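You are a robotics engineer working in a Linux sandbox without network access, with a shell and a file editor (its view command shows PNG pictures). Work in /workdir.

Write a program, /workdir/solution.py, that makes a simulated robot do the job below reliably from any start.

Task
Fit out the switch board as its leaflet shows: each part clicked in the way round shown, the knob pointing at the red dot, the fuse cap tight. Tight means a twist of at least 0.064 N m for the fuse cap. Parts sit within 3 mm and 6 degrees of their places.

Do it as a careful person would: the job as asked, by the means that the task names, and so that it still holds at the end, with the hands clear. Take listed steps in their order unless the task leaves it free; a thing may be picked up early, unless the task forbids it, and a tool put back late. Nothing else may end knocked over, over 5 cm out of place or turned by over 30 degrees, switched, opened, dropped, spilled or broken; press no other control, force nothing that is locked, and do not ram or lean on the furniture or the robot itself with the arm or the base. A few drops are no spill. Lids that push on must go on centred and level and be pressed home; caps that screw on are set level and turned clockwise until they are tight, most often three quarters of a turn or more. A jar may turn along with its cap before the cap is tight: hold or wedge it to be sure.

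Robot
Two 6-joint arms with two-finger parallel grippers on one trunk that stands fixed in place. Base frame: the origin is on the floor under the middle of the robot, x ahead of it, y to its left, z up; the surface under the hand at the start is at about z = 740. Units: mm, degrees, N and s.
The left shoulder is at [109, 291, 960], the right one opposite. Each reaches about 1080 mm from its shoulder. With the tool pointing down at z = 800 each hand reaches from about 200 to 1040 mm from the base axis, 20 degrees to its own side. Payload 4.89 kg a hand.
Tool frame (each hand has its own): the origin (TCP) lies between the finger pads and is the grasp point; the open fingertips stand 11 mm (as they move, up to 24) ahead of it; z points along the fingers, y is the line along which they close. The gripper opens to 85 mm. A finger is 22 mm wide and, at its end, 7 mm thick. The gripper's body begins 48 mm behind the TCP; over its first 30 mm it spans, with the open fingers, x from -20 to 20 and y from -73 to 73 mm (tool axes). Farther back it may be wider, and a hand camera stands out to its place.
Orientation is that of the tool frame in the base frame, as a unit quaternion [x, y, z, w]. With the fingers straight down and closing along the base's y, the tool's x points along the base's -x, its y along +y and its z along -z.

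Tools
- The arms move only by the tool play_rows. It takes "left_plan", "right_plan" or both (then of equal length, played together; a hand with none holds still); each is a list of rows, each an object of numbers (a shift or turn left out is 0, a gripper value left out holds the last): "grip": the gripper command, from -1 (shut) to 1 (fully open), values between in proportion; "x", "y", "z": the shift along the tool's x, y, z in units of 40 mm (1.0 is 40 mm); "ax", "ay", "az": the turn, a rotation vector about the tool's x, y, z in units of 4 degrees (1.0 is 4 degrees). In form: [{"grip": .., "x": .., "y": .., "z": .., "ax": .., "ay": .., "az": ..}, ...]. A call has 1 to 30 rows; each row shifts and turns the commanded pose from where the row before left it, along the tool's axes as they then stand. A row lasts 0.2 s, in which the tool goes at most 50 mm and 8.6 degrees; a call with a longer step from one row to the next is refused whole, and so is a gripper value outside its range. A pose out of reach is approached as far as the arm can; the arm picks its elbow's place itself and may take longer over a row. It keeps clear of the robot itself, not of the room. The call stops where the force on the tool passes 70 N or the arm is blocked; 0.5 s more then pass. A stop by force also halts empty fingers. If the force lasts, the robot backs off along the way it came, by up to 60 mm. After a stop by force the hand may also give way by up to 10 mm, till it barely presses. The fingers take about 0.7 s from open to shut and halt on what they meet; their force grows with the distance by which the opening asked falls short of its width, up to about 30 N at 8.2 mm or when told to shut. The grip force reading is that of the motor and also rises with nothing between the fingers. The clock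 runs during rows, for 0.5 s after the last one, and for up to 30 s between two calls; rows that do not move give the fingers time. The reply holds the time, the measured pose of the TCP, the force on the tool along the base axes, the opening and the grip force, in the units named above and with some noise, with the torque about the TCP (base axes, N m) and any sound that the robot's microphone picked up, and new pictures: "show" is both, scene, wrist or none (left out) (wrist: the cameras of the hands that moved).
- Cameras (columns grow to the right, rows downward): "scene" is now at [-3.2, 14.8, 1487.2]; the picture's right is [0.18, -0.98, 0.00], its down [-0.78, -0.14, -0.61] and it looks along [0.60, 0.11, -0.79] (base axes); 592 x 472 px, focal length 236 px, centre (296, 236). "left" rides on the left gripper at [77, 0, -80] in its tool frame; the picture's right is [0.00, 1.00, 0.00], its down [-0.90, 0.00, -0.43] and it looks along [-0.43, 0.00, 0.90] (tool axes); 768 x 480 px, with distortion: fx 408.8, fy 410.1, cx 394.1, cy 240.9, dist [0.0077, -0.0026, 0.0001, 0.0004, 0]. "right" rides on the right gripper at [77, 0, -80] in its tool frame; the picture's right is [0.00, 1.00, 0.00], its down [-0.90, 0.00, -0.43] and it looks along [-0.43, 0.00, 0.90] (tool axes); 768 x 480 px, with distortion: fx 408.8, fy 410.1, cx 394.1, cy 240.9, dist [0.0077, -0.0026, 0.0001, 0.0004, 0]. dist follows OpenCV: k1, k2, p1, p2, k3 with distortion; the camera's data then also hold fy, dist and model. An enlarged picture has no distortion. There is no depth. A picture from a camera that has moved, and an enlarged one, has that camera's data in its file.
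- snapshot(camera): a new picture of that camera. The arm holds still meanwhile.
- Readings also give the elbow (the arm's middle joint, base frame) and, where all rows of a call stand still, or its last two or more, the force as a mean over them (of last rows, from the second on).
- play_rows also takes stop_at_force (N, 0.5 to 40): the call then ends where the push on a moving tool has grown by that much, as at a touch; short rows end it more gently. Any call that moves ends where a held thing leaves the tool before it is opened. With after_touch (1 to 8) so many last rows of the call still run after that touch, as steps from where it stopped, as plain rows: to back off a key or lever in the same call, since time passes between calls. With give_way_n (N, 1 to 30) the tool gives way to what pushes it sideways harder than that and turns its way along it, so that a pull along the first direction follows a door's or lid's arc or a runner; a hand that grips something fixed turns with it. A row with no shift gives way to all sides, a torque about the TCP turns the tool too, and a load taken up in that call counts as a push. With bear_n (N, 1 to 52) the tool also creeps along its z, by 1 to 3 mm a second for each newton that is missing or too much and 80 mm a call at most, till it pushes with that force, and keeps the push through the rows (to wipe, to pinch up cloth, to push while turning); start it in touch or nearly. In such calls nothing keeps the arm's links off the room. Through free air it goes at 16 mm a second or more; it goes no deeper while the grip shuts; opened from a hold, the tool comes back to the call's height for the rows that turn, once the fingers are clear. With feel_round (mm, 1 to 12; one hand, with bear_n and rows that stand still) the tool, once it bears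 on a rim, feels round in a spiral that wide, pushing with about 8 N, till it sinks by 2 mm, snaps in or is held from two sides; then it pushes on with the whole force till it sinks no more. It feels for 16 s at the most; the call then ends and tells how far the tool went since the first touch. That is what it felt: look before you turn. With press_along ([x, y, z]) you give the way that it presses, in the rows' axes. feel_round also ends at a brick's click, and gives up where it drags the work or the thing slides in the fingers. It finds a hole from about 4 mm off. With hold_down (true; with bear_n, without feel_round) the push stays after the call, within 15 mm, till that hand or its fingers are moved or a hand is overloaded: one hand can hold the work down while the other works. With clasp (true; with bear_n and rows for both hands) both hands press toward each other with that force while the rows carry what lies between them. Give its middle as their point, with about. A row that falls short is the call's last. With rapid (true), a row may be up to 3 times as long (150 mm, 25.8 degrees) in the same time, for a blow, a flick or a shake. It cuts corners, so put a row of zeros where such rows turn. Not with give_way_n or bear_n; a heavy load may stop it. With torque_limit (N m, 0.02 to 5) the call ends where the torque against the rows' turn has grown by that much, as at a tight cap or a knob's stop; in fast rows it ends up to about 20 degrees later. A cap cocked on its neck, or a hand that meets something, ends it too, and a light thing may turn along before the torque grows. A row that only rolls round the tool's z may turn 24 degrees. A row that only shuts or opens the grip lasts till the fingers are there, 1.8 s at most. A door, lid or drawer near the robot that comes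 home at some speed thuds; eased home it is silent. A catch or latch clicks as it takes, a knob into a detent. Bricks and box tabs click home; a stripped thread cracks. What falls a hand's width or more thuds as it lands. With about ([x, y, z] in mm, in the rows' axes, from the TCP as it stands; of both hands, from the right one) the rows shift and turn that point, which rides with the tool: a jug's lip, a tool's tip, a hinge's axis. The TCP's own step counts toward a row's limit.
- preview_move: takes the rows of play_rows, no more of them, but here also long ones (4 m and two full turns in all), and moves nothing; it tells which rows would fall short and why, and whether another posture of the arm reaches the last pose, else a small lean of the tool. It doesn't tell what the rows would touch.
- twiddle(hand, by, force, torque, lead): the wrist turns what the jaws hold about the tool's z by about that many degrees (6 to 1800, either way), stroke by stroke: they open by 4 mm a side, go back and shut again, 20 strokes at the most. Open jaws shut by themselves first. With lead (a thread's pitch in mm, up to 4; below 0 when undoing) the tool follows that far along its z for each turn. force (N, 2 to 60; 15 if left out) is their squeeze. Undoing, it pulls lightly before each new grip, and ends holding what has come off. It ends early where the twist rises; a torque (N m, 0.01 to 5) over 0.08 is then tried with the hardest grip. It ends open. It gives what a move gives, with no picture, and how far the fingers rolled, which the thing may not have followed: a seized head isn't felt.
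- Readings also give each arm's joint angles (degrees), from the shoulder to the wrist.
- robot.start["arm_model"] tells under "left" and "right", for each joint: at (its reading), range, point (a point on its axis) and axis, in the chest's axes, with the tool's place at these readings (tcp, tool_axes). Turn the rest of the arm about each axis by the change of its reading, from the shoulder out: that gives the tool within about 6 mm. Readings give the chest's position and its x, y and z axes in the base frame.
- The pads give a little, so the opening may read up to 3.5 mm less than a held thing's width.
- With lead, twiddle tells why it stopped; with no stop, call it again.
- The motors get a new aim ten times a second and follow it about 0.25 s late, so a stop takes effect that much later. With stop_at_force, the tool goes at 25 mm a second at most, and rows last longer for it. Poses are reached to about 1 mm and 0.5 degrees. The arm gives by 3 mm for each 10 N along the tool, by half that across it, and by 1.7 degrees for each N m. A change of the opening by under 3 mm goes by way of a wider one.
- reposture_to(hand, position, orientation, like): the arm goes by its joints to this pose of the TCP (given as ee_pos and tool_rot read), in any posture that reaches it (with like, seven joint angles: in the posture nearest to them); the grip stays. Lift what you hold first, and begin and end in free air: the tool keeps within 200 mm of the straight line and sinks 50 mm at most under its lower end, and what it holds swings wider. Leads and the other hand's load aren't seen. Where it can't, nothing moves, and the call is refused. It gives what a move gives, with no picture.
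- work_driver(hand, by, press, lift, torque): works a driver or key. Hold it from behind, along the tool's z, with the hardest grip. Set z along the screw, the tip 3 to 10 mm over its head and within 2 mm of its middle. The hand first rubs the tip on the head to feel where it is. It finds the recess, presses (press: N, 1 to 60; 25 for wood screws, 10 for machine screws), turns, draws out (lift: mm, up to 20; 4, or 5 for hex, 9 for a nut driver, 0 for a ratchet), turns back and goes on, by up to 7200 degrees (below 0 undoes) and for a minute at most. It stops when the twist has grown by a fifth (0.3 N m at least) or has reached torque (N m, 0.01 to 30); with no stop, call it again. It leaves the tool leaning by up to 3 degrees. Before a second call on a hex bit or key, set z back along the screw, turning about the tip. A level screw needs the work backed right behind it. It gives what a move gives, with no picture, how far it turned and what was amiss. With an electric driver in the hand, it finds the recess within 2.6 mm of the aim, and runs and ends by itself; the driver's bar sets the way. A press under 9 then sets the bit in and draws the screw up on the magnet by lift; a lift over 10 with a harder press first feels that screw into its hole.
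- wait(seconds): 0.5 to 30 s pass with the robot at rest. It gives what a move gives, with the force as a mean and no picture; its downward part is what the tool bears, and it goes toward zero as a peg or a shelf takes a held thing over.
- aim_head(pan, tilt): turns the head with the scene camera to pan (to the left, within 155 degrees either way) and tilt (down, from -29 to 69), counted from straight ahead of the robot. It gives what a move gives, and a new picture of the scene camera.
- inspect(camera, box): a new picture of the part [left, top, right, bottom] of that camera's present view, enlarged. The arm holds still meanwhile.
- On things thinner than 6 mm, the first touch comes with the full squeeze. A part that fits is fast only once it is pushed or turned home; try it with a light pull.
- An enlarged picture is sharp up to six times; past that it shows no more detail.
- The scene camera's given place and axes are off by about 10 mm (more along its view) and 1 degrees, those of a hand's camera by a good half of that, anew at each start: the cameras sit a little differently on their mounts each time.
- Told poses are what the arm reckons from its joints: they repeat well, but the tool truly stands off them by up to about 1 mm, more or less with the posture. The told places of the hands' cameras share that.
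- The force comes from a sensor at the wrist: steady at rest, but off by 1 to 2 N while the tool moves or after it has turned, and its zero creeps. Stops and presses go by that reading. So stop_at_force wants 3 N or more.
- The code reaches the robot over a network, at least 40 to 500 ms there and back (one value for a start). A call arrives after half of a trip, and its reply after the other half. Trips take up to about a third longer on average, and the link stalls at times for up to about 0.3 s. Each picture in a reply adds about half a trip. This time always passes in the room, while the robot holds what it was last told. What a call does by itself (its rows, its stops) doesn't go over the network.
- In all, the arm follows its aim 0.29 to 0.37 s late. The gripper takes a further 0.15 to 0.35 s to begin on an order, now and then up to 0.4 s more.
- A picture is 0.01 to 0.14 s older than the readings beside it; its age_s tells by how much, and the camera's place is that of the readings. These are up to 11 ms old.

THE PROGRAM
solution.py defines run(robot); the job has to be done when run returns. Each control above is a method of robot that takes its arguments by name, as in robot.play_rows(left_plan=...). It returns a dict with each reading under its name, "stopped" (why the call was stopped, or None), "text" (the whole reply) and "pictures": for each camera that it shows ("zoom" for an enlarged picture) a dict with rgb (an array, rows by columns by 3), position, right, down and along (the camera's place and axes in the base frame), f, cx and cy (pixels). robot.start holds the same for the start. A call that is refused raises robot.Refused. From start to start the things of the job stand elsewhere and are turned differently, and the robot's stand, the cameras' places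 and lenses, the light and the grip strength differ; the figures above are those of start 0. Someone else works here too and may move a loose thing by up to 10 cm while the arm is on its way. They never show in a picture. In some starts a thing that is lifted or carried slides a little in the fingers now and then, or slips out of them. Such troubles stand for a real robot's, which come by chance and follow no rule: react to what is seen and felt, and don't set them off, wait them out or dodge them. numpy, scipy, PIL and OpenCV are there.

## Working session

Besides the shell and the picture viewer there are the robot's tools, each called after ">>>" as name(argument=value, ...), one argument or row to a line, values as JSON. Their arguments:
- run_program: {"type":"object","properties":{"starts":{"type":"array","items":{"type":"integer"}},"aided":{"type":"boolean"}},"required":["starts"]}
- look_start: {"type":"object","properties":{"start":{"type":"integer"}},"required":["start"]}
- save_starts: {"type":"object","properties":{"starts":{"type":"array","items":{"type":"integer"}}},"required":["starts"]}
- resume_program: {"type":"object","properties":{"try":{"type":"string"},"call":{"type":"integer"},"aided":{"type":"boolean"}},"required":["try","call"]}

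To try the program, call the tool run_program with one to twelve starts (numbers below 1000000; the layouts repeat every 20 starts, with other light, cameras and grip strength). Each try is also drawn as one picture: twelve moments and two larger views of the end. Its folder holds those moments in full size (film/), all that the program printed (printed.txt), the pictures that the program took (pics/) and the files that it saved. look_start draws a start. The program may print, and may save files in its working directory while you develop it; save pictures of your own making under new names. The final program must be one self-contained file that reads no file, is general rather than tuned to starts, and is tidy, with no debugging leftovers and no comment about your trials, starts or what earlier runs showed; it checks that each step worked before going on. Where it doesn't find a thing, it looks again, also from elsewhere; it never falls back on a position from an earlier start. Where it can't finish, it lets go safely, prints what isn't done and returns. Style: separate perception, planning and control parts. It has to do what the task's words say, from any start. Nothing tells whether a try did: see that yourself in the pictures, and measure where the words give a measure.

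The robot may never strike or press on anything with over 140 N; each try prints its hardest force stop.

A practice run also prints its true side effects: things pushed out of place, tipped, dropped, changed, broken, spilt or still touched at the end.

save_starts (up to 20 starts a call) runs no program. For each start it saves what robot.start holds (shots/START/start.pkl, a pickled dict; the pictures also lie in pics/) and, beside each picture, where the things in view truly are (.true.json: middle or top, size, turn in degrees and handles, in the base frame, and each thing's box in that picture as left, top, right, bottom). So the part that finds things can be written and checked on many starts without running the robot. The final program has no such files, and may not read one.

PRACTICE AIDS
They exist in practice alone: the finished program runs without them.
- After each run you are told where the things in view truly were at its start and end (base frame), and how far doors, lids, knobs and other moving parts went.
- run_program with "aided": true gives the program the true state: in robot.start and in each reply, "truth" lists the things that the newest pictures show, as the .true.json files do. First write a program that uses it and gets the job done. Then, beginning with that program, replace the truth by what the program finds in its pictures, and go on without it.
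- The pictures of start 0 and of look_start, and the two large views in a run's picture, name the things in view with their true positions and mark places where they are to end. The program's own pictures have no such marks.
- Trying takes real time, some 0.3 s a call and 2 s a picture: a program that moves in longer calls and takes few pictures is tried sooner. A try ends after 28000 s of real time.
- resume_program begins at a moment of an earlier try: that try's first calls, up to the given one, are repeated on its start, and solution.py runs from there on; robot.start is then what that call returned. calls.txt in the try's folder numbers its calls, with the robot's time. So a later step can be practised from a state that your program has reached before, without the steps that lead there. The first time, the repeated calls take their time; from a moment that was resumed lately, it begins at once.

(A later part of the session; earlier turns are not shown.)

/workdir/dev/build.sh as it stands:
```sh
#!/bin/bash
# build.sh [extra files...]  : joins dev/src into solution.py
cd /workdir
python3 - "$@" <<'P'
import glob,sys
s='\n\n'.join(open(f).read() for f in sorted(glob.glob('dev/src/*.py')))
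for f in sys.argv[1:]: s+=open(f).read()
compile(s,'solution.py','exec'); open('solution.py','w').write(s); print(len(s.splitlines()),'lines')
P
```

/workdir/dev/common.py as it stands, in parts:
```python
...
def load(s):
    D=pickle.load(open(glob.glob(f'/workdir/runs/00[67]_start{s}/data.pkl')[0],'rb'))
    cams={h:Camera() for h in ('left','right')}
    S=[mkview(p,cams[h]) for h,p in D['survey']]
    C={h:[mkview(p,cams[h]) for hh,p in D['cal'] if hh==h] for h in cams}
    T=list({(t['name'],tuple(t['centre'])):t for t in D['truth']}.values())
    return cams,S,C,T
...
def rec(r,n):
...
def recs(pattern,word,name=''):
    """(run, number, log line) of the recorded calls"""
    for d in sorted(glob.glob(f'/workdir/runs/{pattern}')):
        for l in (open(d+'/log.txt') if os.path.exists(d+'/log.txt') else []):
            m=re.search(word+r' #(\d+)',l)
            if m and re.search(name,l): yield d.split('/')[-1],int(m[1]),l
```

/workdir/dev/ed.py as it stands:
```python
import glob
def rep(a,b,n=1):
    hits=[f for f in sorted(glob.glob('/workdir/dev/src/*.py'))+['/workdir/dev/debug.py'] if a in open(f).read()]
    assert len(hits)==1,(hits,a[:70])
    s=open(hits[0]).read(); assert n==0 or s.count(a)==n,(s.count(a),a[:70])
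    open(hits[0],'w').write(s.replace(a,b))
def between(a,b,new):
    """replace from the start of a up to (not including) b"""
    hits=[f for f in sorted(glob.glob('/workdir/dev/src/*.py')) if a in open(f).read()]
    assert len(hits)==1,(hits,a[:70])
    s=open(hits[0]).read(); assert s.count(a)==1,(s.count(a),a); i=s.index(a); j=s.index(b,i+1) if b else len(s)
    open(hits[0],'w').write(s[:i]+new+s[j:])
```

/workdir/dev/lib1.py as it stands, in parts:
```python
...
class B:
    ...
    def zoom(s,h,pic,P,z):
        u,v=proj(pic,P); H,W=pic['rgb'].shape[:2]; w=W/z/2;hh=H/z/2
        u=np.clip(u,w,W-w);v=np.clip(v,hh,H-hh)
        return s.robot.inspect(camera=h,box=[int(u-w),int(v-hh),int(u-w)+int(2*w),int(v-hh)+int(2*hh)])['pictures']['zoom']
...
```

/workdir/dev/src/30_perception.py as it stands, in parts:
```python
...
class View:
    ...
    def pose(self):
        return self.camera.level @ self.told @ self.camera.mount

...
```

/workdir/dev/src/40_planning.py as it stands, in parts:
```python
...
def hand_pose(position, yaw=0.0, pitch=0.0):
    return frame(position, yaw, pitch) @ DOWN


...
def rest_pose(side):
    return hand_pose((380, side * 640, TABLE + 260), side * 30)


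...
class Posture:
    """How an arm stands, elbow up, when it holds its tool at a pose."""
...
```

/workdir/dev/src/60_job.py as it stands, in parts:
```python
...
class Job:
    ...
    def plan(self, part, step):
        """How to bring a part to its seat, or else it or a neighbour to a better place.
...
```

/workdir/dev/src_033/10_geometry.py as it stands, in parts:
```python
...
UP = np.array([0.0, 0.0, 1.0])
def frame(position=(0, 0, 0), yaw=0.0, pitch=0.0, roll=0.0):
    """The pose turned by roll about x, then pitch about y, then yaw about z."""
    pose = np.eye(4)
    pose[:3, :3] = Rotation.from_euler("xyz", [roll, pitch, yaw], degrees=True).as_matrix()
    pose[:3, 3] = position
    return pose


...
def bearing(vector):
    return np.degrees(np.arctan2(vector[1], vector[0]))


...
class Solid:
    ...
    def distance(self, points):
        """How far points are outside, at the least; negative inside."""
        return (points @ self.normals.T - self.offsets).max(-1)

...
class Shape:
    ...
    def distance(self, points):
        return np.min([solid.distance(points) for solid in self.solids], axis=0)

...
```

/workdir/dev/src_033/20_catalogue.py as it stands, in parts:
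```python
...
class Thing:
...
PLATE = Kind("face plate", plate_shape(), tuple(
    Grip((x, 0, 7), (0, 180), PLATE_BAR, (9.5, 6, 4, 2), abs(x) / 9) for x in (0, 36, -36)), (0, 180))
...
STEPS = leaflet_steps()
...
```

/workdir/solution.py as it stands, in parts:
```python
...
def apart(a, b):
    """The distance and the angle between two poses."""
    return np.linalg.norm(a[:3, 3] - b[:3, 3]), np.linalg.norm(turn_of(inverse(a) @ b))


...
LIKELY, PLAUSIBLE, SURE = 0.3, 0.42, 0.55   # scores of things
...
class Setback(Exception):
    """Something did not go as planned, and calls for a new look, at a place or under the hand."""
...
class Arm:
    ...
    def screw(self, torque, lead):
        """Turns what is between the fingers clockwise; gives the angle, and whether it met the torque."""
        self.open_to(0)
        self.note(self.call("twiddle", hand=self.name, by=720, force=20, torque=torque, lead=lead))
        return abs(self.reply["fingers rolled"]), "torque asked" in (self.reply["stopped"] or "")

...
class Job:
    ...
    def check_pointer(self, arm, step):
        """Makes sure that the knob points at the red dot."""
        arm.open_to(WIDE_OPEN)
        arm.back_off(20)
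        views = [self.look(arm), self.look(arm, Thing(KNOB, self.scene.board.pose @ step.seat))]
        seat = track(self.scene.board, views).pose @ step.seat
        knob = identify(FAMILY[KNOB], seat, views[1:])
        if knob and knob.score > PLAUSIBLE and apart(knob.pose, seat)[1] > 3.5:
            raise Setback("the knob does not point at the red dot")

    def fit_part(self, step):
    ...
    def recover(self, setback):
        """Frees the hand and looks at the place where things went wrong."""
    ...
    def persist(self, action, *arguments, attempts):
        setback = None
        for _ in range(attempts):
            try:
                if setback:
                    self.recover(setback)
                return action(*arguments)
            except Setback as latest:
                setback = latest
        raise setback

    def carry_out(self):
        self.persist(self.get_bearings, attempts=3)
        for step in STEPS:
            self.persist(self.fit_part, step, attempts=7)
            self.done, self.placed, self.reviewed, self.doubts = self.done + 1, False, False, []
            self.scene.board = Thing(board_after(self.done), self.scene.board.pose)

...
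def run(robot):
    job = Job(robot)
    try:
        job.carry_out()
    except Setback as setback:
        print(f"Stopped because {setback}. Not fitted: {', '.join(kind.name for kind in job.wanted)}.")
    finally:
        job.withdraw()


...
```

```bash
cd /workdir && cat > dev/t48.py <<'E'
exec(open('/workdir/dev/common.py').read())
# where do parts lie in the 20 layouts: distance to the leaflet, reach
seen={}
for r,n,l in recs('03[345]*','find_parts'):
    k=int(r.split('start')[1])%20
    seen.setdefault(k,(r,n))
for r,n,l in recs('029*','find_parts'):
    k=int(r.split('start')[1])%20
    seen.setdefault(k,(r,n))
rows=[]
for k,(r,n) in sorted(seen.items()):
    sc,views=rec(r,n)[:2]
    T={(g['name'],tuple(g['centre'])):g for v in views for g in v.truth if 'size' in g and max(g['size'])<100}
    for (nm,c),g in T.items():
        c=np.array(c); sp=max(Posture(s,hand_pose(c+20*UP)).spare for s in (1,-1))
        rows.append((k,nm,c,round(float(sc.leaflet.distance(c))),round(sp),round(np.hypot(*c[:2])),sc.leaflet.pose[:2,3].round()))
print(len(seen),len(rows))
for r in sorted(rows,key=lambda r:r[3])[:12]: print(*r)
print()
for r in sorted(rows,key=lambda r:r[4])[:12]: print(*r)
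pickle.dump(seen,open('/tmp/seen.pkl','wb'))
E
python3 dev/t48.py
```

```text
20 260
18 fuse holder [764.  28. 759.] 39 120 765 [895.  48.]
19 fuse holder [812. 147. 759.] 41 126 825 [945.  72.]
4 indicator lamp [919. 215. 757.] 45 42 944 [991. -40.]
13 fuse holder [742. 306. 763.] 48 235 803 [895.  68.]
7 socket module [841. 264. 760.] 49 129 881 [985.  88.]
8 fuse holder [995. 268. 759.] 58 -23 1030 [991.  10.]
17 fan regulator [987. 372. 760.] 62 -4 1055 [990. 110.]
17 socket module [832. 323. 760.] 62 148 892 [990. 110.]
5 power switch [784. 263. 762.] 64 185 827 [950.   7.]
11 fuse holder [723.  28. 759.] 66 156 724 [885. -18.]
12 socket module [787. 318. 760.] 66 192 849 [942.  92.]
19 blank module [850. 353. 756.] 70 133 920 [945.  72.]

16 blank module [1028.  274.  756.] 76 -55 1064 [1055.  -11.]
8 fuse holder [995. 268. 759.] 58 -23 1030 [991.  10.]
17 fan regulator [987. 372. 760.] 62 -4 1055 [990. 110.]
18 fuse cap [ 325. -285.  749.] 420 26 432 [895.  48.]
10 fan regulator [954. 387. 760.] 120 30 1030 [1044.   57.]
18 light switch [369. 388. 758.] 387 40 535 [895.  48.]
4 indicator lamp [919. 215. 757.] 45 42 944 [991. -40.]
15 socket module [859. -50. 756.] 88 45 860 [1046.   11.]
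3 fan regulator [918. 296. 760.] 75 58 965 [954.  12.]
15 fan regulator [854.  86. 760.] 92 64 858 [1046.   11.]
18 light switch [381. 329. 758.] 376 66 503 [895.  48.]
0 blank module [383. 313. 756.] 381 73 495 [895.  80.]
```

```bash
cd /workdir && cat > dev/t49.py <<'E'
exec(open('/workdir/dev/common.py').read())
seen=pickle.load(open('/tmp/seen.pkl','rb')); half=int(sys.argv[1]); N=int(sys.argv[2])
import collections; C=collections.Counter(); fails=[]
for k,(r,n) in sorted(seen.items()):
    if k%2!=half: continue
    rng=np.random.default_rng(k)
    sc=rec(r,n)[0]; sc.parts=[p for p in sc.parts if p.kind is PLATE]; lx,ly=sc.leaflet.pose[:2,3]
    job=Job.__new__(Job); job.scene=sc; job.doubts=[]
    class A:
        def __init__(s,p): s.pose=p
    job.arms={s:A(rest_pose(s)) for s in (1,-1)}
    i=0
    while i<N:
        step=STEPS[rng.integers(10)]
        c=np.array([lx+rng.uniform(-200,8),ly+rng.uniform(-80,480),758])
        if not 38<sc.leaflet.distance(c) or np.hypot(*c[:2])>1075 or min(t.distance(c-10*UP) for t in (sc.board,*sc.trays))<34: continue
        if sc.leaflet.distance(c)>80 and np.hypot(*c[:2])<1000: continue
        i+=1
        part=Thing(step.kind,frame((*c[:2],740),rng.uniform(-180,180))); sc.parts.append(part)
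        try: T,d=job.plan(part,step); res='direct' if d else 'via'
        except Setback: res='FAIL'; print(k,part.kind.name,c.round(),round(bearing(part.pose[:3,0])),'leaf',round(float(sc.leaflet.distance(c))),(c[:2]-(lx,ly)).round(),flush=True); fails.append((k,STEPS.index(step),part.pose))
        C[res]+=1; sc.parts.remove(part)
print(C); pickle.dump(fails,open(f'/tmp/fails{half}.pkl','wb'))
E
(python3 dev/t49.py 0 20 > /tmp/o0 &  python3 dev/t49.py 1 20 > /tmp/o1; wait); cat /tmp/o0 /tmp/o1
```

```text
Counter({'direct': 197, 'via': 3})
Counter({'direct': 200})
```

```bash
cd /workdir && sed -e 's/rng.uniform(-200,8),ly+rng.uniform(-80,480)/rng.uniform(-60,8),ly+rng.uniform(235,300)/' -e 's/    job=Job/    if lx<980: continue\n    job=Job/' dev/t49.py > dev/t50.py; (timeout 500 python3 dev/t50.py 0 25 > /tmp/o0 &  timeout 500 python3 dev/t50.py 1 25 > /tmp/o1; wait); cat /tmp/o0 /tmp/o1
```

```text
Counter({'direct': 101, 'via': 24})
Counter({'direct': 68, 'via': 7})
```

```bash
cd /workdir && grep -l CRASH runs/0[23]*/printed.txt; sed -n 255,262p runs/034_start68/calls.txt | cut -c1-250; grep -n twiddle -A5 runs/034_start68/calls.txt | cut -c1-300; ls runs/034_start68 | grep -v '^view_\|^rec_'; grep -h twiddle runs/0*/log.txt | cut -c14-260 | sed 's/[0-9.-]\+/N/g' | sort | uniq -c
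```

```text
runs/029_start65/printed.txt
255 517.4 s play_rows
256 518.9 s play_rows
257 520.5 s play_rows
258 522.6 s play_rows
259 524.0 s play_rows
260 528.7 s play_rows
261 528.9 s inspect
262 532.6 s play_rows
337:337 716.1 s twiddle
338-338 717.5 s play_rows
339-339 719.2 s play_rows
340-340 720.5 s play_rows
341-341 721.9 s play_rows
342-342 723.3 s play_rows
calls.txt
film
film.png
log.txt
pics
printed.txt
solution.py
     63   ! twiddle ['fingers rolled: N', 'strokes: N', 'stopped: the twist at the wrist rose to the torque asked for']
```

```bash
cd /workdir && python3 - <<'E'
exec(open('dev/ed.py').read())
rep('''abs(self.reply["fingers rolled"])''','''abs(self.reply.get("fingers rolled", 0))''')
rep('''                if setback:
                    self.recover(setback)
''','''                if setback:
                    print(f"Looking again because {setback}.")
                    self.recover(setback)
''')
rep('''        job.carry_out()
    except''','''        job.carry_out()
        print("All parts are fitted, the fuse cap is tight and the knob points at the red dot.")
    except''')
rep('''        if knob and knob.score > PLAUSIBLE and apart(knob.pose, seat)[1] > 3.5:
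            raise Setback("the knob does not point at the red dot")
''','''        if knob and knob.score > PLAUSIBLE:
            if apart(knob.pose, seat)[1] > 3.5:
                raise Setback("the knob does not point at the red dot")
        elif not self.reviewed:
            raise Setback("the knob's pointer is not to be seen")
''')
E
dev/build.sh; awk 'length>118' solution.py; python3 -m pyflakes solution.py 2>&1 | head; grep -n '#' solution.py | grep -v '====' | cut -c1-150; grep -n 'open(\|pickle\|truth\|print(' solution.py; cp solution.py dev/final_036.py
```

```text
2138 lines
python3.13: No module named pyflakes
21:# Geometry
232:# Catalogue: what the things look like, and where the leaflet puts them
241:MODULE_HEIGHT, MODULE_SUNK = 32.0, 22.0     # a module sinks into its slot up to its head
245:PICTURE_PITCH = 101.3                       # across the leaflet
246:FUSE_STAND = shift(0, -95, TRAY_FLOOR)      # in the frame of its tray
253:    point: tuple            # what lies between the pads
254:    yaws: tuple             # 0 closes along the thing's y
255:    width: float            # the most that the pads may meet
256:    depths: tuple           # how far the fingertips may pass the point, best first
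266:    turns: tuple = (0,)     # the turns about z that leave it the same
274:    checked: bool = False   # seen from close by
391:WALL = Kind("wall", Shape([block(PALE, 400, 2400, 0, 1000, x=300)], spacing=400))  # from the leaflet
393:# The leaflet's steps 2 to 6 as (kind, column, row), with the panel's arrow along +y.
403:    seat: np.ndarray        # its pose in the frame of the panel
404:    mouth: float            # how far above its seat it begins to enter
405:    caught: float           # how far above its seat it may be let go
406:    force: float            # with which it is pressed home
455:# Perception
463:        self.level = np.eye(4)      # from the poses that the arm tells to those over the table
464:        self.mount = np.eye(4)      # the camera's error on its mount
465:        self.balance = np.ones(3)   # against its colour cast
481:        self.faint = max(2.0, 2.5 * grain)      # the slope of an edge that is just made out
482:        self.covers = []                        # things that may hide others
740:PLAIN = 0.5     # the likeness of a top that has no pattern, or is not seen
845:FLAT = (20, 20, 0.02, 0.01, 0.01, 20)       # freedoms of a thing that lies flat on a known floor
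846:PROPPED = (20, 20, 6, 5, 5, 20)             # of one that lies nearly so
847:ASKEW = (20, 20, 20, 30, 30, 30)            # and of one that has fallen anyhow
848:LIKELY, PLAUSIBLE, SURE = 0.3, 0.42, 0.55   # scores of things
849:LOW_FLOOR = TABLE + TRAY_FLOOR / 2          # stands for the table and the trays alike
982:    if part.checked and not alike(seen, part):      # several close views outweigh one
1069:        part.score -= 0.15      # so free a fit flatters
1198:        if not plate or plate.score < SURE:     # it may lean on the board
1232:# Planning
1237:EYE = np.array([77.0, 0.0, -80.0])          # the hand camera, in the tool frame
1238:GAZE = unit(np.array([-0.55, 0.0, 0.835]))  # the middle of what it sees past the fingers
1239:TRAVEL_HEIGHT = TABLE + 102                 # clear of everything but the leaflet
1240:HOVER = 45.0                                # how far back from a grasp the hand takes its last look
1241:RELEASE = 7.0                               # how much the fingers open to let go
1242:SLANTS = (0, 8, -8, 14, -14)                # of the pads, for a thing that is hard to get at
1278:        # How far it is from being stretched out, folded up, at the trunk or at the other arm.
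1282:        self.cramped = tool[2, 2] > -0.6 and 55 < self.roll < 135     # the camera at the forearm
1422:    hold: np.ndarray        # the tool's pose in the frame of the thing
1505:# Control
1509:OVERRUN = 120.0     # how far a hand travels on before it notes a loss
1528:        self.load = None        # what it holds, in the tool frame
1529:        self.width = 0.0        # and how wide that is
1679:# The job
1682:TIGHT = 0.064               # N m
1684:CLOSE, WIDE_VIEW = 210, 340  # distances from which a hand looks
1685:PROBES = [carry(frame(yaw=137.5 * n), (0.65 * np.sqrt(n), 0, 0)) for n in range(12)]    # a spiral
1692:        self.busy = self.arms[RIGHT]    # the arm that was last sent somewhere
1694:        self.done = 0                   # how many of the steps
1695:        self.placed = False             # whether the present step's part stands in its seat
1696:        self.reviewed = False           # and whether it has been seen there
1697:        self.unheard = 0                # snaps of parts that proved to be home without one
1699:        self.doubts = []                # places where the present step's part was sought in vain
1701:    # ---- moving and looking
1780:    # ---- finding parts
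1855:    # ---- taking parts
1922:    # ---- fitting parts
2052:    # ---- the whole
2109:                    print(f"Looking again because {setback}.")
2134:        print("All parts are fitted, the fuse cap is tight and the knob points at the red dot.")
2136:        print(f"Stopped because {setback}. Not fitted: {', '.join(kind.name for kind in job.wanted)}.")
```

>>> run_program(
  starts=[84,86,87,88,89,90,91,92,94,99],
)

```text
start 84: the program ran to its end; ended at 703 s after 332 calls; force stops 0; side effects: none; picture: runs/036_start84/film.png
truly, at the start (base frame, mm): mounting panel middle [764.0, -45.0, 768.0], turned -85.0 degrees; white fuse middle [633.0, -325.0, 760.0], turned -90.0 degrees; light switch middle [604.0, 314.0, 762.0], turned -5.0 degrees; light switch middle [530.0, 220.0, 758.0], turned -82.0 degrees; light switch middle [724.0, 267.0, 762.0], turned -90.0 degrees; light switch middle [705.0, 159.0, 762.0], turned -108.0 degrees; fan regulator middle [526.0, 124.0, 760.0], turned 79.0 degrees; fuse holder middle [820.0, 150.0, 763.0], turned 112.0 degrees; indicator lamp middle [919.0, 215.0, 757.0], turned 51.0 degrees; power switch middle [748.0, 222.0, 762.0], turned -78.0 degrees; socket module middle [591.0, 55.0, 756.0], turned -76.0 degrees; blank module middle [637.0, 202.0, 760.0], turned 74.0 degrees; fuse cap middle [544.0, -431.0, 749.0], turned -92.0 degrees; face plate middle [768.0, -325.0, 760.0], turned -90.0 degrees; regulator knob middle [539.0, -186.0, 747.0], turned -100.0 degrees; white parts tray middle [728.0, 240.0, 747.0], turned -90.0 degrees
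truly, at the end (base frame, mm): mounting panel middle [764.0, -46.0, 768.0], turned -85.0 degrees; light switch middle [800.0, -54.0, 793.0], turned -85.0 degrees; light switch middle [798.0, -32.0, 793.0], turned -85.0 degrees; light switch middle [797.0, -9.0, 793.0], turned -85.0 degrees; light switch middle [795.0, 13.0, 793.0], turned -85.0 degrees; fan regulator middle [803.0, -88.0, 795.0], turned -86.0 degrees; fuse holder middle [725.0, 8.0, 794.0], turned -85.0 degrees; indicator lamp middle [727.0, -15.0, 792.0], turned 95.0 degrees; power switch middle [729.0, -37.0, 793.0], turned -85.0 degrees; socket module middle [731.0, -71.0, 791.0], turned -86.0 degrees; blank module middle [734.0, -105.0, 791.0], turned 95.0 degrees; face plate middle [764.0, -46.0, 801.0], turned -85.0 degrees; regulator knob middle [803.0, -88.0, 815.0], turned -85.0 degrees; yellow cloth middle [668.0, -602.0, 759.0], its own corners [[765.0, -676.0, 741.0], [721.0, -581.0, 741.0], [555.0, -511.0, 741.0], [694.0, -598.0, 787.0]], 27% lying open; green duster middle [648.0, 504.0, 753.0], its own corners [[602.0, 444.0, 746.0], [615.0, 452.0, 753.0], [589.0, 469.0, 747.0], [645.0, 437.0, 753.0]], 29% lying open
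Looking again because the indicator lamp is not where it was seen.
All parts are fitted, the fuse cap is tight and the knob points at the red dot.

start 86: the program ran to its end; ended at 686 s after 342 calls; force stops 0; side effects: none; picture: runs/036_start86/film.png
truly, at the start (base frame, mm): mounting panel middle [640.0, 63.0, 768.0], turned -88.0 degrees; white fuse middle [530.0, -215.0, 760.0], turned -96.0 degrees; light switch middle [518.0, 424.0, 762.0], turned -177.0 degrees; light switch middle [540.0, 313.0, 762.0], turned -90.0 degrees; light switch middle [624.0, 367.0, 762.0], turned -90.0 degrees; light switch middle [624.0, 260.0, 762.0], turned -90.0 degrees; fan regulator middle [710.0, 385.0, 764.0], turned -90.0 degrees; fuse holder middle [635.0, 413.0, 763.0], turned -106.0 degrees; indicator lamp middle [432.0, 255.0, 757.0], turned -40.0 degrees; power switch middle [624.0, 313.0, 762.0], turned -90.0 degrees; socket module middle [710.0, 295.0, 760.0], turned -90.0 degrees; blank module middle [660.0, 519.0, 756.0], turned 50.0 degrees; fuse cap middle [494.0, -318.0, 753.0], turned 82.0 degrees; face plate middle [644.0, -197.0, 757.0], turned -98.0 degrees; regulator knob middle [515.0, -136.0, 751.0], turned 27.0 degrees; white parts tray middle [625.0, -225.0, 749.0], turned -96.0 degrees
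truly, at the end (base frame, mm): mounting panel middle [639.0, 63.0, 768.0], turned -88.0 degrees; light switch middle [675.0, 53.0, 793.0], turned -88.0 degrees; light switch middle [674.0, 98.0, 793.0], turned -88.0 degrees; light switch middle [674.0, 76.0, 793.0], turned -88.0 degrees; light switch middle [673.0, 121.0, 793.0], turned -88.0 degrees; fan regulator middle [676.0, 19.0, 795.0], turned -88.0 degrees; fuse holder middle [603.0, 118.0, 794.0], turned -88.0 degrees; indicator lamp middle [604.0, 96.0, 792.0], turned -88.0 degrees; power switch middle [605.0, 73.0, 793.0], turned -88.0 degrees; socket module middle [605.0, 40.0, 791.0], turned -88.0 degrees; blank module middle [607.0, 6.0, 791.0], turned 92.0 degrees; face plate middle [639.0, 63.0, 801.0], turned -88.0 degrees; regulator knob middle [676.0, 19.0, 815.0], turned -88.0 degrees; green duster middle [548.0, 604.0, 753.0], its own corners [[502.0, 544.0, 746.0], [515.0, 552.0, 753.0], [489.0, 569.0, 747.0], [545.0, 537.0, 753.0]], 29% lying open; yellow cloth middle [568.0, -502.0, 759.0], its own corners [[665.0, -576.0, 741.0], [621.0, -481.0, 741.0], [455.0, -411.0, 741.0], [594.0, -498.0, 787.0]], 27% lying open
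Looking again because the power switch is not where it was seen.
All parts are fitted, the fuse cap is tight and the knob points at the red dot.

start 87: the program ran to its end; ended at 693 s after 336 calls; force stops 0; side effects: none; picture: runs/036_start87/film.png
truly, at the start (base frame, mm): mounting panel middle [724.0, 70.0, 768.0], turned -92.0 degrees; white fuse middle [633.0, -225.0, 760.0], turned -90.0 degrees; light switch middle [695.0, 385.0, 762.0], turned 4.0 degrees; light switch middle [618.0, 327.0, 762.0], turned 102.0 degrees; light switch middle [805.0, 352.0, 762.0], turned 66.0 degrees; light switch middle [724.0, 260.0, 762.0], turned -90.0 degrees; fan regulator middle [532.0, 165.0, 760.0], turned 53.0 degrees; fuse holder middle [464.0, 311.0, 759.0], turned -15.0 degrees; indicator lamp middle [803.0, 534.0, 757.0], turned 34.0 degrees; power switch middle [711.0, 306.0, 762.0], turned 126.0 degrees; socket module middle [841.0, 264.0, 760.0], turned 90.0 degrees; blank module middle [780.0, 419.0, 760.0], turned -126.0 degrees; fuse cap middle [545.0, -318.0, 749.0], turned -56.0 degrees; face plate middle [802.0, -281.0, 760.0], turned -24.0 degrees; regulator knob middle [527.0, -115.0, 747.0], turned -42.0 degrees; white parts tray middle [728.0, -225.0, 749.0], turned -90.0 degrees
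truly, at the end (base frame, mm): mounting panel middle [724.0, 70.0, 768.0], turned -92.0 degrees; light switch middle [759.0, 58.0, 793.0], turned -92.0 degrees; light switch middle [760.0, 103.0, 793.0], turned -92.0 degrees; light switch middle [759.0, 80.0, 793.0], turned -91.0 degrees; light switch middle [761.0, 125.0, 793.0], turned -91.0 degrees; fan regulator middle [757.0, 24.0, 795.0], turned -92.0 degrees; fuse holder middle [690.0, 127.0, 794.0], turned -92.0 degrees; indicator lamp middle [690.0, 105.0, 792.0], turned 89.0 degrees; power switch middle [689.0, 82.0, 793.0], turned -92.0 degrees; socket module middle [688.0, 48.0, 791.0], turned -92.0 degrees; blank module middle [688.0, 15.0, 791.0], turned -91.0 degrees; fuse cap middle [690.0, 127.0, 816.0], turned 160.0 degrees; face plate middle [724.0, 70.0, 801.0], turned -92.0 degrees; regulator knob middle [757.0, 24.0, 814.0], turned -89.0 degrees; green duster middle [648.0, 604.0, 753.0], its own corners [[602.0, 544.0, 746.0], [615.0, 552.0, 753.0], [589.0, 569.0, 747.0], [645.0, 537.0, 753.0]], 29% lying open; yellow cloth middle [668.0, -502.0, 759.0], its own corners [[765.0, -576.0, 741.0], [721.0, -481.0, 741.0], [555.0, -411.0, 741.0], [694.0, -498.0, 787.0]], 27% lying open
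Looking again because the fingers shut to 0.0 mm on the fan regulator.
All parts are fitted, the fuse cap is tight and the knob points at the red dot.

start 88: the program ran to its end; ended at 647 s after 337 calls; force stops 0; side effects: none; picture: runs/036_start88/film.png
truly, at the start (base frame, mm): mounting panel middle [732.0, 7.0, 768.0], turned -93.0 degrees; white fuse middle [633.0, -275.0, 760.0], turned -90.0 degrees; light switch middle [640.0, 370.0, 762.0], turned -90.0 degrees; light switch middle [638.0, 281.0, 762.0], turned 25.0 degrees; light switch middle [750.0, 316.0, 762.0], turned -5.0 degrees; light switch middle [783.0, 200.0, 762.0], turned 157.0 degrees; fan regulator middle [656.0, 443.0, 760.0], turned -138.0 degrees; fuse holder middle [995.0, 268.0, 759.0], turned 174.0 degrees; indicator lamp middle [475.0, 151.0, 757.0], turned -92.0 degrees; power switch middle [724.0, 263.0, 762.0], turned -90.0 degrees; socket module middle [525.0, 340.0, 756.0], turned 172.0 degrees; blank module middle [554.0, 166.0, 756.0], turned -33.0 degrees; fuse cap middle [534.0, -366.0, 749.0], turned 126.0 degrees; face plate middle [842.0, -334.0, 760.0], turned -150.0 degrees; regulator knob middle [492.0, -134.0, 747.0], turned 163.0 degrees; green duster middle [648.0, 554.0, 753.0], its own corners [[602.0, 494.0, 746.0], [615.0, 502.0, 753.0], [589.0, 519.0, 747.0], [645.0, 487.0, 753.0]], 29% lying open
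truly, at the end (base frame, mm): mounting panel middle [732.0, 7.0, 768.0], turned -93.0 degrees; light switch middle [767.0, -6.0, 793.0], turned -93.0 degrees; light switch middle [769.0, 39.0, 793.0], turned -93.0 degrees; light switch middle [768.0, 16.0, 793.0], turned -93.0 degrees; light switch middle [770.0, 61.0, 793.0], turned -93.0 degrees; fan regulator middle [765.0, -40.0, 795.0], turned -93.0 degrees; fuse holder middle [700.0, 65.0, 794.0], turned -93.0 degrees; indicator lamp middle [699.0, 42.0, 792.0], turned -93.0 degrees; power switch middle [698.0, 20.0, 793.0], turned -93.0 degrees; socket module middle [696.0, -14.0, 791.0], turned -92.0 degrees; blank module middle [695.0, -48.0, 791.0], turned -93.0 degrees; fuse cap middle [700.0, 65.0, 816.0], turned -53.0 degrees; face plate middle [732.0, 7.0, 801.0], turned -93.0 degrees; regulator knob middle [765.0, -40.0, 815.0], turned -93.0 degrees; green duster middle [648.0, 554.0, 753.0], its own corners [[602.0, 494.0, 746.0], [615.0, 502.0, 753.0], [589.0, 519.0, 747.0], [645.0, 487.0, 753.0]], 29% lying open; yellow cloth middle [668.0, -552.0, 759.0], its own corners [[765.0, -626.0, 741.0], [721.0, -531.0, 741.0], [555.0, -461.0, 741.0], [694.0, -548.0, 787.0]], 27% lying open
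All parts are fitted, the fuse cap is tight and the knob points at the red dot.

start 89: the program ran to its end; ended at 688 s after 346 calls; force stops 0; side effects: none; picture: runs/036_start89/film.png
truly, at the start (base frame, mm): mounting panel middle [634.0, -88.0, 768.0], turned -89.0 degrees; white fuse middle [502.0, -397.0, 760.0], turned -97.0 degrees; light switch middle [362.0, 195.0, 758.0], turned 134.0 degrees; light switch middle [428.0, 139.0, 758.0], turned 29.0 degrees; light switch middle [624.0, 217.0, 762.0], turned -90.0 degrees; light switch middle [600.0, 120.0, 762.0], turned 103.0 degrees; fan regulator middle [710.0, 235.0, 764.0], turned -90.0 degrees; fuse holder middle [427.0, 0.0, 759.0], turned -104.0 degrees; indicator lamp middle [662.0, 149.0, 761.0], turned 12.0 degrees; power switch middle [590.0, 169.0, 762.0], turned 110.0 degrees; socket module middle [860.0, 282.0, 756.0], turned -4.0 degrees; blank module middle [679.0, 386.0, 756.0], turned 41.0 degrees; fuse cap middle [479.0, -492.0, 753.0], turned 173.0 degrees; face plate middle [636.0, -413.0, 760.0], turned -97.0 degrees; regulator knob middle [421.0, -207.0, 747.0], turned 6.0 degrees; white parts tray middle [628.0, 190.0, 747.0], turned -90.0 degrees
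truly, at the end (base frame, mm): mounting panel middle [634.0, -88.0, 768.0], turned -90.0 degrees; light switch middle [669.0, -99.0, 793.0], turned -90.0 degrees; light switch middle [669.0, -76.0, 793.0], turned -90.0 degrees; light switch middle [669.0, -54.0, 793.0], turned -90.0 degrees; light switch middle [669.0, -31.0, 793.0], turned -89.0 degrees; fan regulator middle [669.0, -133.0, 795.0], turned -90.0 degrees; fuse holder middle [598.0, -32.0, 794.0], turned -89.0 degrees; indicator lamp middle [599.0, -54.0, 792.0], turned 91.0 degrees; power switch middle [599.0, -77.0, 793.0], turned -90.0 degrees; socket module middle [599.0, -111.0, 791.0], turned -90.0 degrees; blank module middle [600.0, -144.0, 791.0], turned 90.0 degrees; fuse cap middle [598.0, -32.0, 816.0], turned -10.0 degrees; face plate middle [634.0, -88.0, 801.0], turned -89.0 degrees; regulator knob middle [669.0, -133.0, 815.0], turned -90.0 degrees; yellow cloth middle [568.0, -652.0, 759.0], its own corners [[665.0, -726.0, 741.0], [621.0, -631.0, 741.0], [455.0, -561.0, 741.0], [594.0, -648.0, 787.0]], 27% lying open; green duster middle [548.0, 454.0, 753.0], its own corners [[502.0, 394.0, 746.0], [515.0, 402.0, 753.0], [489.0, 419.0, 747.0], [545.0, 387.0, 753.0]], 29% lying open
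Looking again because the fingers shut to 0.0 mm on the light switch.
All parts are fitted, the fuse cap is tight and the knob points at the red dot.

start 90: the program ran to its end; ended at 675 s after 334 calls; force stops 0; side effects: none; picture: runs/036_start90/film.png
truly, at the start (base frame, mm): mounting panel middle [778.0, 73.0, 768.0], turned -91.0 degrees; white fuse middle [685.0, -228.0, 760.0], turned -90.0 degrees; light switch middle [677.0, 421.0, 762.0], turned -168.0 degrees; light switch middle [687.0, 345.0, 762.0], turned 10.0 degrees; light switch middle [774.0, 367.0, 762.0], turned -90.0 degrees; light switch middle [774.0, 260.0, 762.0], turned -90.0 degrees; fan regulator middle [954.0, 387.0, 760.0], turned -117.0 degrees; fuse holder middle [711.0, 280.0, 763.0], turned -41.0 degrees; indicator lamp middle [514.0, 236.0, 757.0], turned -12.0 degrees; power switch middle [774.0, 313.0, 762.0], turned -90.0 degrees; socket module middle [862.0, 405.0, 760.0], turned 81.0 degrees; blank module middle [800.0, 434.0, 760.0], turned 75.0 degrees; fuse cap middle [506.0, -253.0, 749.0], turned 127.0 degrees; face plate middle [820.0, -228.0, 760.0], turned -90.0 degrees; regulator knob middle [536.0, -79.0, 747.0], turned 153.0 degrees; white parts tray middle [778.0, 340.0, 747.0], turned -90.0 degrees
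truly, at the end (base frame, mm): mounting panel middle [778.0, 73.0, 768.0], turned -91.0 degrees; light switch middle [813.0, 61.0, 793.0], turned -91.0 degrees; light switch middle [814.0, 106.0, 793.0], turned -91.0 degrees; light switch middle [813.0, 83.0, 793.0], turned -91.0 degrees; light switch middle [814.0, 128.0, 793.0], turned -91.0 degrees; fan regulator middle [812.0, 27.0, 795.0], turned -91.0 degrees; fuse holder middle [744.0, 129.0, 794.0], turned -91.0 degrees; indicator lamp middle [744.0, 107.0, 792.0], turned -90.0 degrees; power switch middle [743.0, 84.0, 793.0], turned -91.0 degrees; socket module middle [743.0, 51.0, 791.0], turned -90.0 degrees; blank module middle [743.0, 17.0, 791.0], turned 89.0 degrees; face plate middle [778.0, 73.0, 801.0], turned -91.0 degrees; regulator knob middle [812.0, 27.0, 815.0], turned -91.0 degrees; green duster middle [698.0, 604.0, 753.0], its own corners [[652.0, 544.0, 746.0], [665.0, 552.0, 753.0], [639.0, 569.0, 747.0], [695.0, 537.0, 753.0]], 29% lying open; yellow cloth middle [718.0, -502.0, 759.0], its own corners [[815.0, -576.0, 741.0], [771.0, -481.0, 741.0], [605.0, -411.0, 741.0], [744.0, -498.0, 787.0]], 27% lying open
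All parts are fitted, the fuse cap is tight and the knob points at the red dot.

start 91: the program ran to its end; ended at 680 s after 343 calls; force stops 0; side effects: none; picture: runs/036_start91/film.png
truly, at the start (base frame, mm): mounting panel middle [531.0, 18.0, 768.0], turned -172.0 degrees; white fuse middle [533.0, -275.0, 760.0], turned -90.0 degrees; light switch middle [533.0, 442.0, 751.0], turned 86.0 degrees; light switch middle [460.0, 329.0, 758.0], turned -175.0 degrees; light switch middle [591.0, 319.0, 762.0], turned -172.0 degrees; light switch middle [604.0, 198.0, 762.0], turned -96.0 degrees; fan regulator middle [645.0, 444.0, 760.0], turned 11.0 degrees; fuse holder middle [723.0, 28.0, 759.0], turned 69.0 degrees; indicator lamp middle [647.0, 344.0, 761.0], turned -132.0 degrees; power switch middle [624.0, 263.0, 762.0], turned -90.0 degrees; socket module middle [873.0, 317.0, 756.0], turned -65.0 degrees; blank module middle [676.0, 237.0, 760.0], turned -172.0 degrees; fuse cap middle [514.0, -425.0, 749.0], turned 14.0 degrees; face plate middle [643.0, -288.0, 760.0], turned -89.0 degrees; regulator knob middle [512.0, -233.0, 751.0], turned 121.0 degrees; white parts tray middle [628.0, 290.0, 747.0], turned -90.0 degrees
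truly, at the end (base frame, mm): mounting panel middle [530.0, 18.0, 768.0], turned -172.0 degrees; light switch middle [524.0, -18.0, 793.0], turned -172.0 degrees; light switch middle [546.0, -14.0, 793.0], turned -173.0 degrees; light switch middle [569.0, -12.0, 793.0], turned -172.0 degrees; light switch middle [591.0, -9.0, 793.0], turned -172.0 degrees; fan regulator middle [491.0, -22.0, 795.0], turned -172.0 degrees; fuse holder middle [581.0, 61.0, 794.0], turned -172.0 degrees; indicator lamp middle [559.0, 57.0, 792.0], turned -172.0 degrees; power switch middle [537.0, 54.0, 793.0], turned -172.0 degrees; socket module middle [503.0, 50.0, 791.0], turned -172.0 degrees; blank module middle [470.0, 45.0, 791.0], turned -172.0 degrees; fuse cap middle [581.0, 61.0, 816.0], turned -162.0 degrees; face plate middle [530.0, 18.0, 801.0], turned -172.0 degrees; regulator knob middle [491.0, -22.0, 815.0], turned -172.0 degrees; green duster middle [548.0, 554.0, 753.0], its own corners [[502.0, 494.0, 746.0], [515.0, 502.0, 753.0], [489.0, 519.0, 747.0], [545.0, 487.0, 753.0]], 29% lying open; yellow cloth middle [568.0, -552.0, 759.0], its own corners [[665.0, -626.0, 741.0], [621.0, -531.0, 741.0], [455.0, -461.0, 741.0], [594.0, -548.0, 787.0]], 27% lying open
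All parts are fitted, the fuse cap is tight and the knob points at the red dot.

start 92: the program ran to its end; ended at 656 s after 341 calls; force stops 0; side effects: none; picture: runs/036_start92/film.png
truly, at the start (base frame, mm): mounting panel middle [714.0, 56.0, 768.0], turned -94.0 degrees; white fuse middle [583.0, -225.0, 760.0], turned -90.0 degrees; light switch middle [625.0, 491.0, 758.0], turned 86.0 degrees; light switch middle [563.0, 325.0, 762.0], turned 35.0 degrees; light switch middle [674.0, 367.0, 762.0], turned -90.0 degrees; light switch middle [674.0, 260.0, 762.0], turned -90.0 degrees; fan regulator middle [757.0, 485.0, 760.0], turned -12.0 degrees; fuse holder middle [558.0, 94.0, 759.0], turned -143.0 degrees; indicator lamp middle [693.0, 421.0, 761.0], turned -151.0 degrees; power switch middle [674.0, 313.0, 762.0], turned -90.0 degrees; socket module middle [787.0, 318.0, 760.0], turned 8.0 degrees; blank module middle [435.0, 226.0, 756.0], turned 155.0 degrees; fuse cap middle [446.0, -317.0, 749.0], turned -23.0 degrees; face plate middle [788.0, -274.0, 760.0], turned 91.0 degrees; regulator knob middle [587.0, -186.0, 751.0], turned 56.0 degrees; green duster middle [598.0, 604.0, 753.0], its own corners [[552.0, 544.0, 746.0], [565.0, 552.0, 753.0], [539.0, 569.0, 747.0], [595.0, 537.0, 753.0]], 29% lying open
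truly, at the end (base frame, mm): mounting panel middle [714.0, 56.0, 768.0], turned -94.0 degrees; light switch middle [748.0, 42.0, 793.0], turned -94.0 degrees; light switch middle [751.0, 87.0, 793.0], turned -94.0 degrees; light switch middle [750.0, 64.0, 793.0], turned -94.0 degrees; light switch middle [753.0, 109.0, 793.0], turned -94.0 degrees; fan regulator middle [746.0, 8.0, 795.0], turned -94.0 degrees; fuse holder middle [683.0, 114.0, 794.0], turned -94.0 degrees; indicator lamp middle [681.0, 92.0, 792.0], turned -94.0 degrees; power switch middle [680.0, 69.0, 793.0], turned -94.0 degrees; socket module middle [677.0, 35.0, 791.0], turned -94.0 degrees; blank module middle [676.0, 2.0, 791.0], turned 86.0 degrees; face plate middle [714.0, 56.0, 801.0], turned 86.0 degrees; regulator knob middle [746.0, 8.0, 815.0], turned -93.0 degrees; green duster middle [598.0, 604.0, 753.0], its own corners [[552.0, 544.0, 746.0], [565.0, 552.0, 753.0], [539.0, 569.0, 747.0], [595.0, 537.0, 753.0]], 29% lying open; yellow cloth middle [618.0, -502.0, 759.0], its own corners [[715.0, -576.0, 741.0], [671.0, -481.0, 741.0], [505.0, -411.0, 741.0], [644.0, -498.0, 787.0]], 27% lying open
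All parts are fitted, the fuse cap is tight and the knob points at the red dot.

start 94: the program ran to its end; ended at 886 s after 381 calls; force stops 0; side effects: none; picture: runs/036_start94/film.png
truly, at the start (base frame, mm): mounting panel middle [736.0, -74.0, 768.0], turned -1.0 degrees; white fuse middle [633.0, -325.0, 760.0], turned -90.0 degrees; light switch middle [625.0, 311.0, 762.0], turned 52.0 degrees; light switch middle [537.0, 211.0, 758.0], turned -61.0 degrees; light switch middle [724.0, 267.0, 762.0], turned -90.0 degrees; light switch middle [724.0, 160.0, 762.0], turned -90.0 degrees; fan regulator middle [441.0, 291.0, 760.0], turned 118.0 degrees; fuse holder middle [565.0, -74.0, 759.0], turned 176.0 degrees; indicator lamp middle [724.0, 81.0, 751.0], turned 107.0 degrees; power switch middle [713.0, 211.0, 762.0], turned 172.0 degrees; socket module middle [520.0, 98.0, 756.0], turned -94.0 degrees; blank module middle [761.0, 392.0, 756.0], turned 57.0 degrees; fuse cap middle [595.0, -474.0, 749.0], turned -6.0 degrees; face plate middle [795.0, -386.0, 760.0], turned -77.0 degrees; regulator knob middle [502.0, -237.0, 747.0], turned -29.0 degrees; white parts tray middle [728.0, -325.0, 749.0], turned -90.0 degrees
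truly, at the end (base frame, mm): mounting panel middle [735.0, -74.0, 768.0], turned -1.0 degrees; light switch middle [747.0, -39.0, 793.0], turned -1.0 degrees; light switch middle [702.0, -38.0, 793.0], turned -1.0 degrees; light switch middle [725.0, -39.0, 793.0], turned -1.0 degrees; light switch middle [680.0, -38.0, 793.0], turned -1.0 degrees; fan regulator middle [781.0, -39.0, 795.0], turned -1.0 degrees; fuse holder middle [679.0, -108.0, 794.0], turned -1.0 degrees; indicator lamp middle [701.0, -108.0, 792.0], turned -1.0 degrees; power switch middle [724.0, -108.0, 793.0], turned -1.0 degrees; socket module middle [757.0, -109.0, 791.0], turned -1.0 degrees; blank module middle [791.0, -110.0, 791.0], turned -1.0 degrees; fuse cap middle [679.0, -108.0, 816.0], turned 168.0 degrees; face plate middle [735.0, -74.0, 801.0], turned -1.0 degrees; regulator knob middle [781.0, -39.0, 815.0], turned 0.0 degrees; yellow cloth middle [668.0, -602.0, 759.0], its own corners [[765.0, -676.0, 741.0], [721.0, -581.0, 741.0], [555.0, -511.0, 741.0], [694.0, -598.0, 787.0]], 27% lying open; green duster middle [648.0, 504.0, 753.0], its own corners [[602.0, 444.0, 746.0], [615.0, 452.0, 753.0], [589.0, 469.0, 747.0], [645.0, 437.0, 753.0]], 29% lying open
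Looking again because the fingers shut to 0.0 mm on the light switch.
All parts are fitted, the fuse cap is tight and the knob points at the red dot.

start 99: the program ran to its end; ended at 878 s after 368 calls; force stops 0; side effects: none; picture: runs/036_start99/film.png
truly, at the start (base frame, mm): mounting panel middle [666.0, 50.0, 768.0], turned -92.0 degrees; white fuse middle [583.0, -225.0, 760.0], turned -90.0 degrees; light switch middle [446.0, 327.0, 758.0], turned 6.0 degrees; light switch middle [493.0, 308.0, 751.0], turned 43.0 degrees; light switch middle [674.0, 367.0, 762.0], turned -90.0 degrees; light switch middle [702.0, 247.0, 762.0], turned -163.0 degrees; fan regulator middle [784.0, 526.0, 760.0], turned 10.0 degrees; fuse holder middle [812.0, 147.0, 759.0], turned -174.0 degrees; indicator lamp middle [423.0, 455.0, 757.0], turned 113.0 degrees; power switch middle [648.0, 320.0, 762.0], turned 44.0 degrees; socket module middle [456.0, 186.0, 756.0], turned -110.0 degrees; blank module middle [850.0, 353.0, 756.0], turned -179.0 degrees; fuse cap middle [556.0, -296.0, 753.0], turned -65.0 degrees; face plate middle [718.0, -225.0, 760.0], turned -90.0 degrees; regulator knob middle [580.0, -125.0, 751.0], turned 98.0 degrees; white parts tray middle [678.0, 340.0, 747.0], turned -90.0 degrees
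truly, at the end (base frame, mm): mounting panel middle [666.0, 50.0, 768.0], turned -92.0 degrees; light switch middle [702.0, 60.0, 793.0], turned -92.0 degrees; light switch middle [701.0, 37.0, 793.0], turned -92.0 degrees; light switch middle [703.0, 82.0, 793.0], turned -92.0 degrees; light switch middle [703.0, 105.0, 793.0], turned -92.0 degrees; fan regulator middle [699.0, 4.0, 795.0], turned -92.0 degrees; fuse holder middle [633.0, 107.0, 794.0], turned -92.0 degrees; indicator lamp middle [633.0, 85.0, 792.0], turned 88.0 degrees; power switch middle [632.0, 62.0, 793.0], turned -92.0 degrees; socket module middle [630.0, 29.0, 791.0], turned -92.0 degrees; blank module middle [629.0, -5.0, 791.0], turned 88.0 degrees; face plate middle [666.0, 50.0, 801.0], turned -92.0 degrees; regulator knob middle [699.0, 4.0, 815.0], turned -92.0 degrees; green duster middle [598.0, 604.0, 753.0], its own corners [[552.0, 544.0, 746.0], [565.0, 552.0, 753.0], [539.0, 569.0, 747.0], [595.0, 537.0, 753.0]], 29% lying open; yellow cloth middle [618.0, -502.0, 759.0], its own corners [[715.0, -576.0, 741.0], [671.0, -481.0, 741.0], [505.0, -411.0, 741.0], [644.0, -498.0, 787.0]], 27% lying open
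Looking again because the fuse holder is not where it was seen.
Looking again because the face plate slipped from the grip.
All parts are fitted, the fuse cap is tight and the knob points at the red dot.
```

```bash
cd /workdir; ls runs/036_start84/pics | tail -12; ls runs/036_start84/film; python3 - <<'E'
import glob,cv2,numpy as np
rows=[]
for d in sorted(glob.glob('runs/036_start*')):
    P=sorted(glob.glob(d+'/pics/*.png')+glob.glob(d+'/pics/*.jpg'))
    print(d,len(P),P[-1] if P else '')
E
```

```text
329_zoom.json
329_zoom.png
352_zoom.json
352_zoom.png
358_zoom.json
358_zoom.png
359_zoom.json
359_zoom.png
372_zoom.json
372_zoom.png
373_zoom.json
373_zoom.png
00_0s.png
01_24s.png
02_53s.png
03_87s.png
04_146s.png
05_186s.png
06_234s.png
07_294s.png
08_373s.png
09_463s.png
10_574s.png
11_703s.png
runs/036_start84 72 runs/036_start84/pics/373_zoom.png
runs/036_start86 77 runs/036_start86/pics/382_zoom.png
runs/036_start87 72 runs/036_start87/pics/376_zoom.png
runs/036_start88 72 runs/036_start88/pics/377_zoom.png
runs/036_start89 77 runs/036_start89/pics/387_zoom.png
runs/036_start90 72 runs/036_start90/pics/374_zoom.png
runs/036_start91 74 runs/036_start91/pics/383_zoom.png
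runs/036_start92 75 runs/036_start92/pics/381_zoom.png
runs/036_start94 86 runs/036_start94/pics/424_zoom.png
runs/036_start99 83 runs/036_start99/pics/411_zoom.png
```

View /workdir/runs/036_start99/film.png

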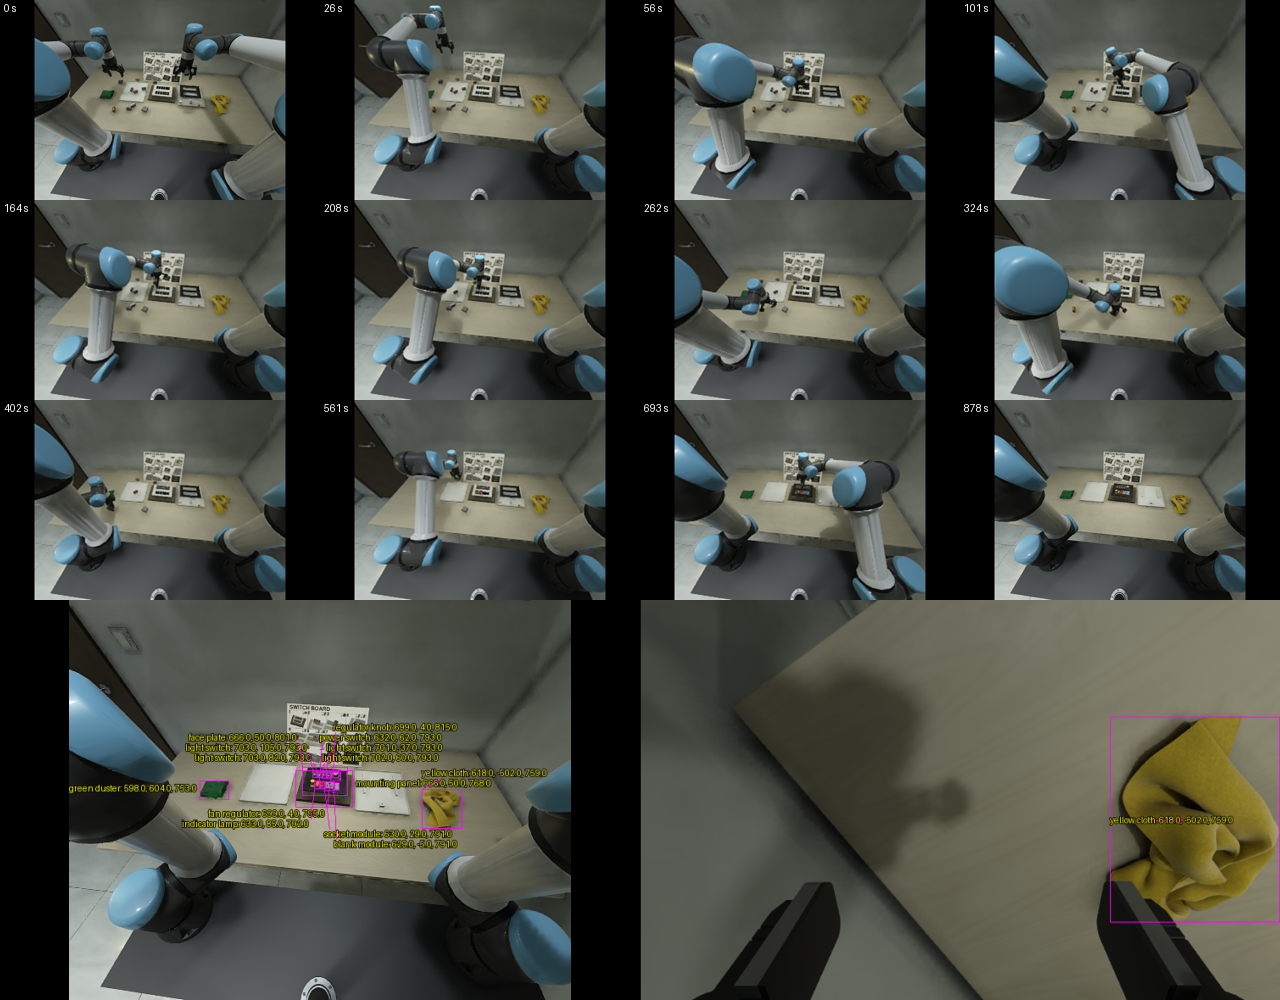

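```bash
cd /workdir && cat > dev/endsheet.py <<'E'
import glob,cv2,numpy as np,sys
A=[];B=[]
for d in sorted(glob.glob(f'runs/{sys.argv[1]}_start*')):
    P=sorted(glob.glob(d+'/pics/*zoom.png'))
    for L,i in ((A,-2),(B,-7)):
        im=cv2.resize(cv2.imread(P[i]),(480,300),interpolation=cv2.INTER_AREA)
        cv2.putText(im,d.split('_')[-1],(4,16),0,.6,(255,0,255),2); L.append(im)
for L,n in ((A,'dev/end.png'),(B,'dev/fuse.png')):
    L+=[0*L[0]]*(-len(L)%3); cv2.imwrite(n,np.vstack([np.hstack(L[i:i+3]) for i in range(0,len(L),3)]))
E
python3 dev/endsheet.py 036
```

```text
(no output)
```

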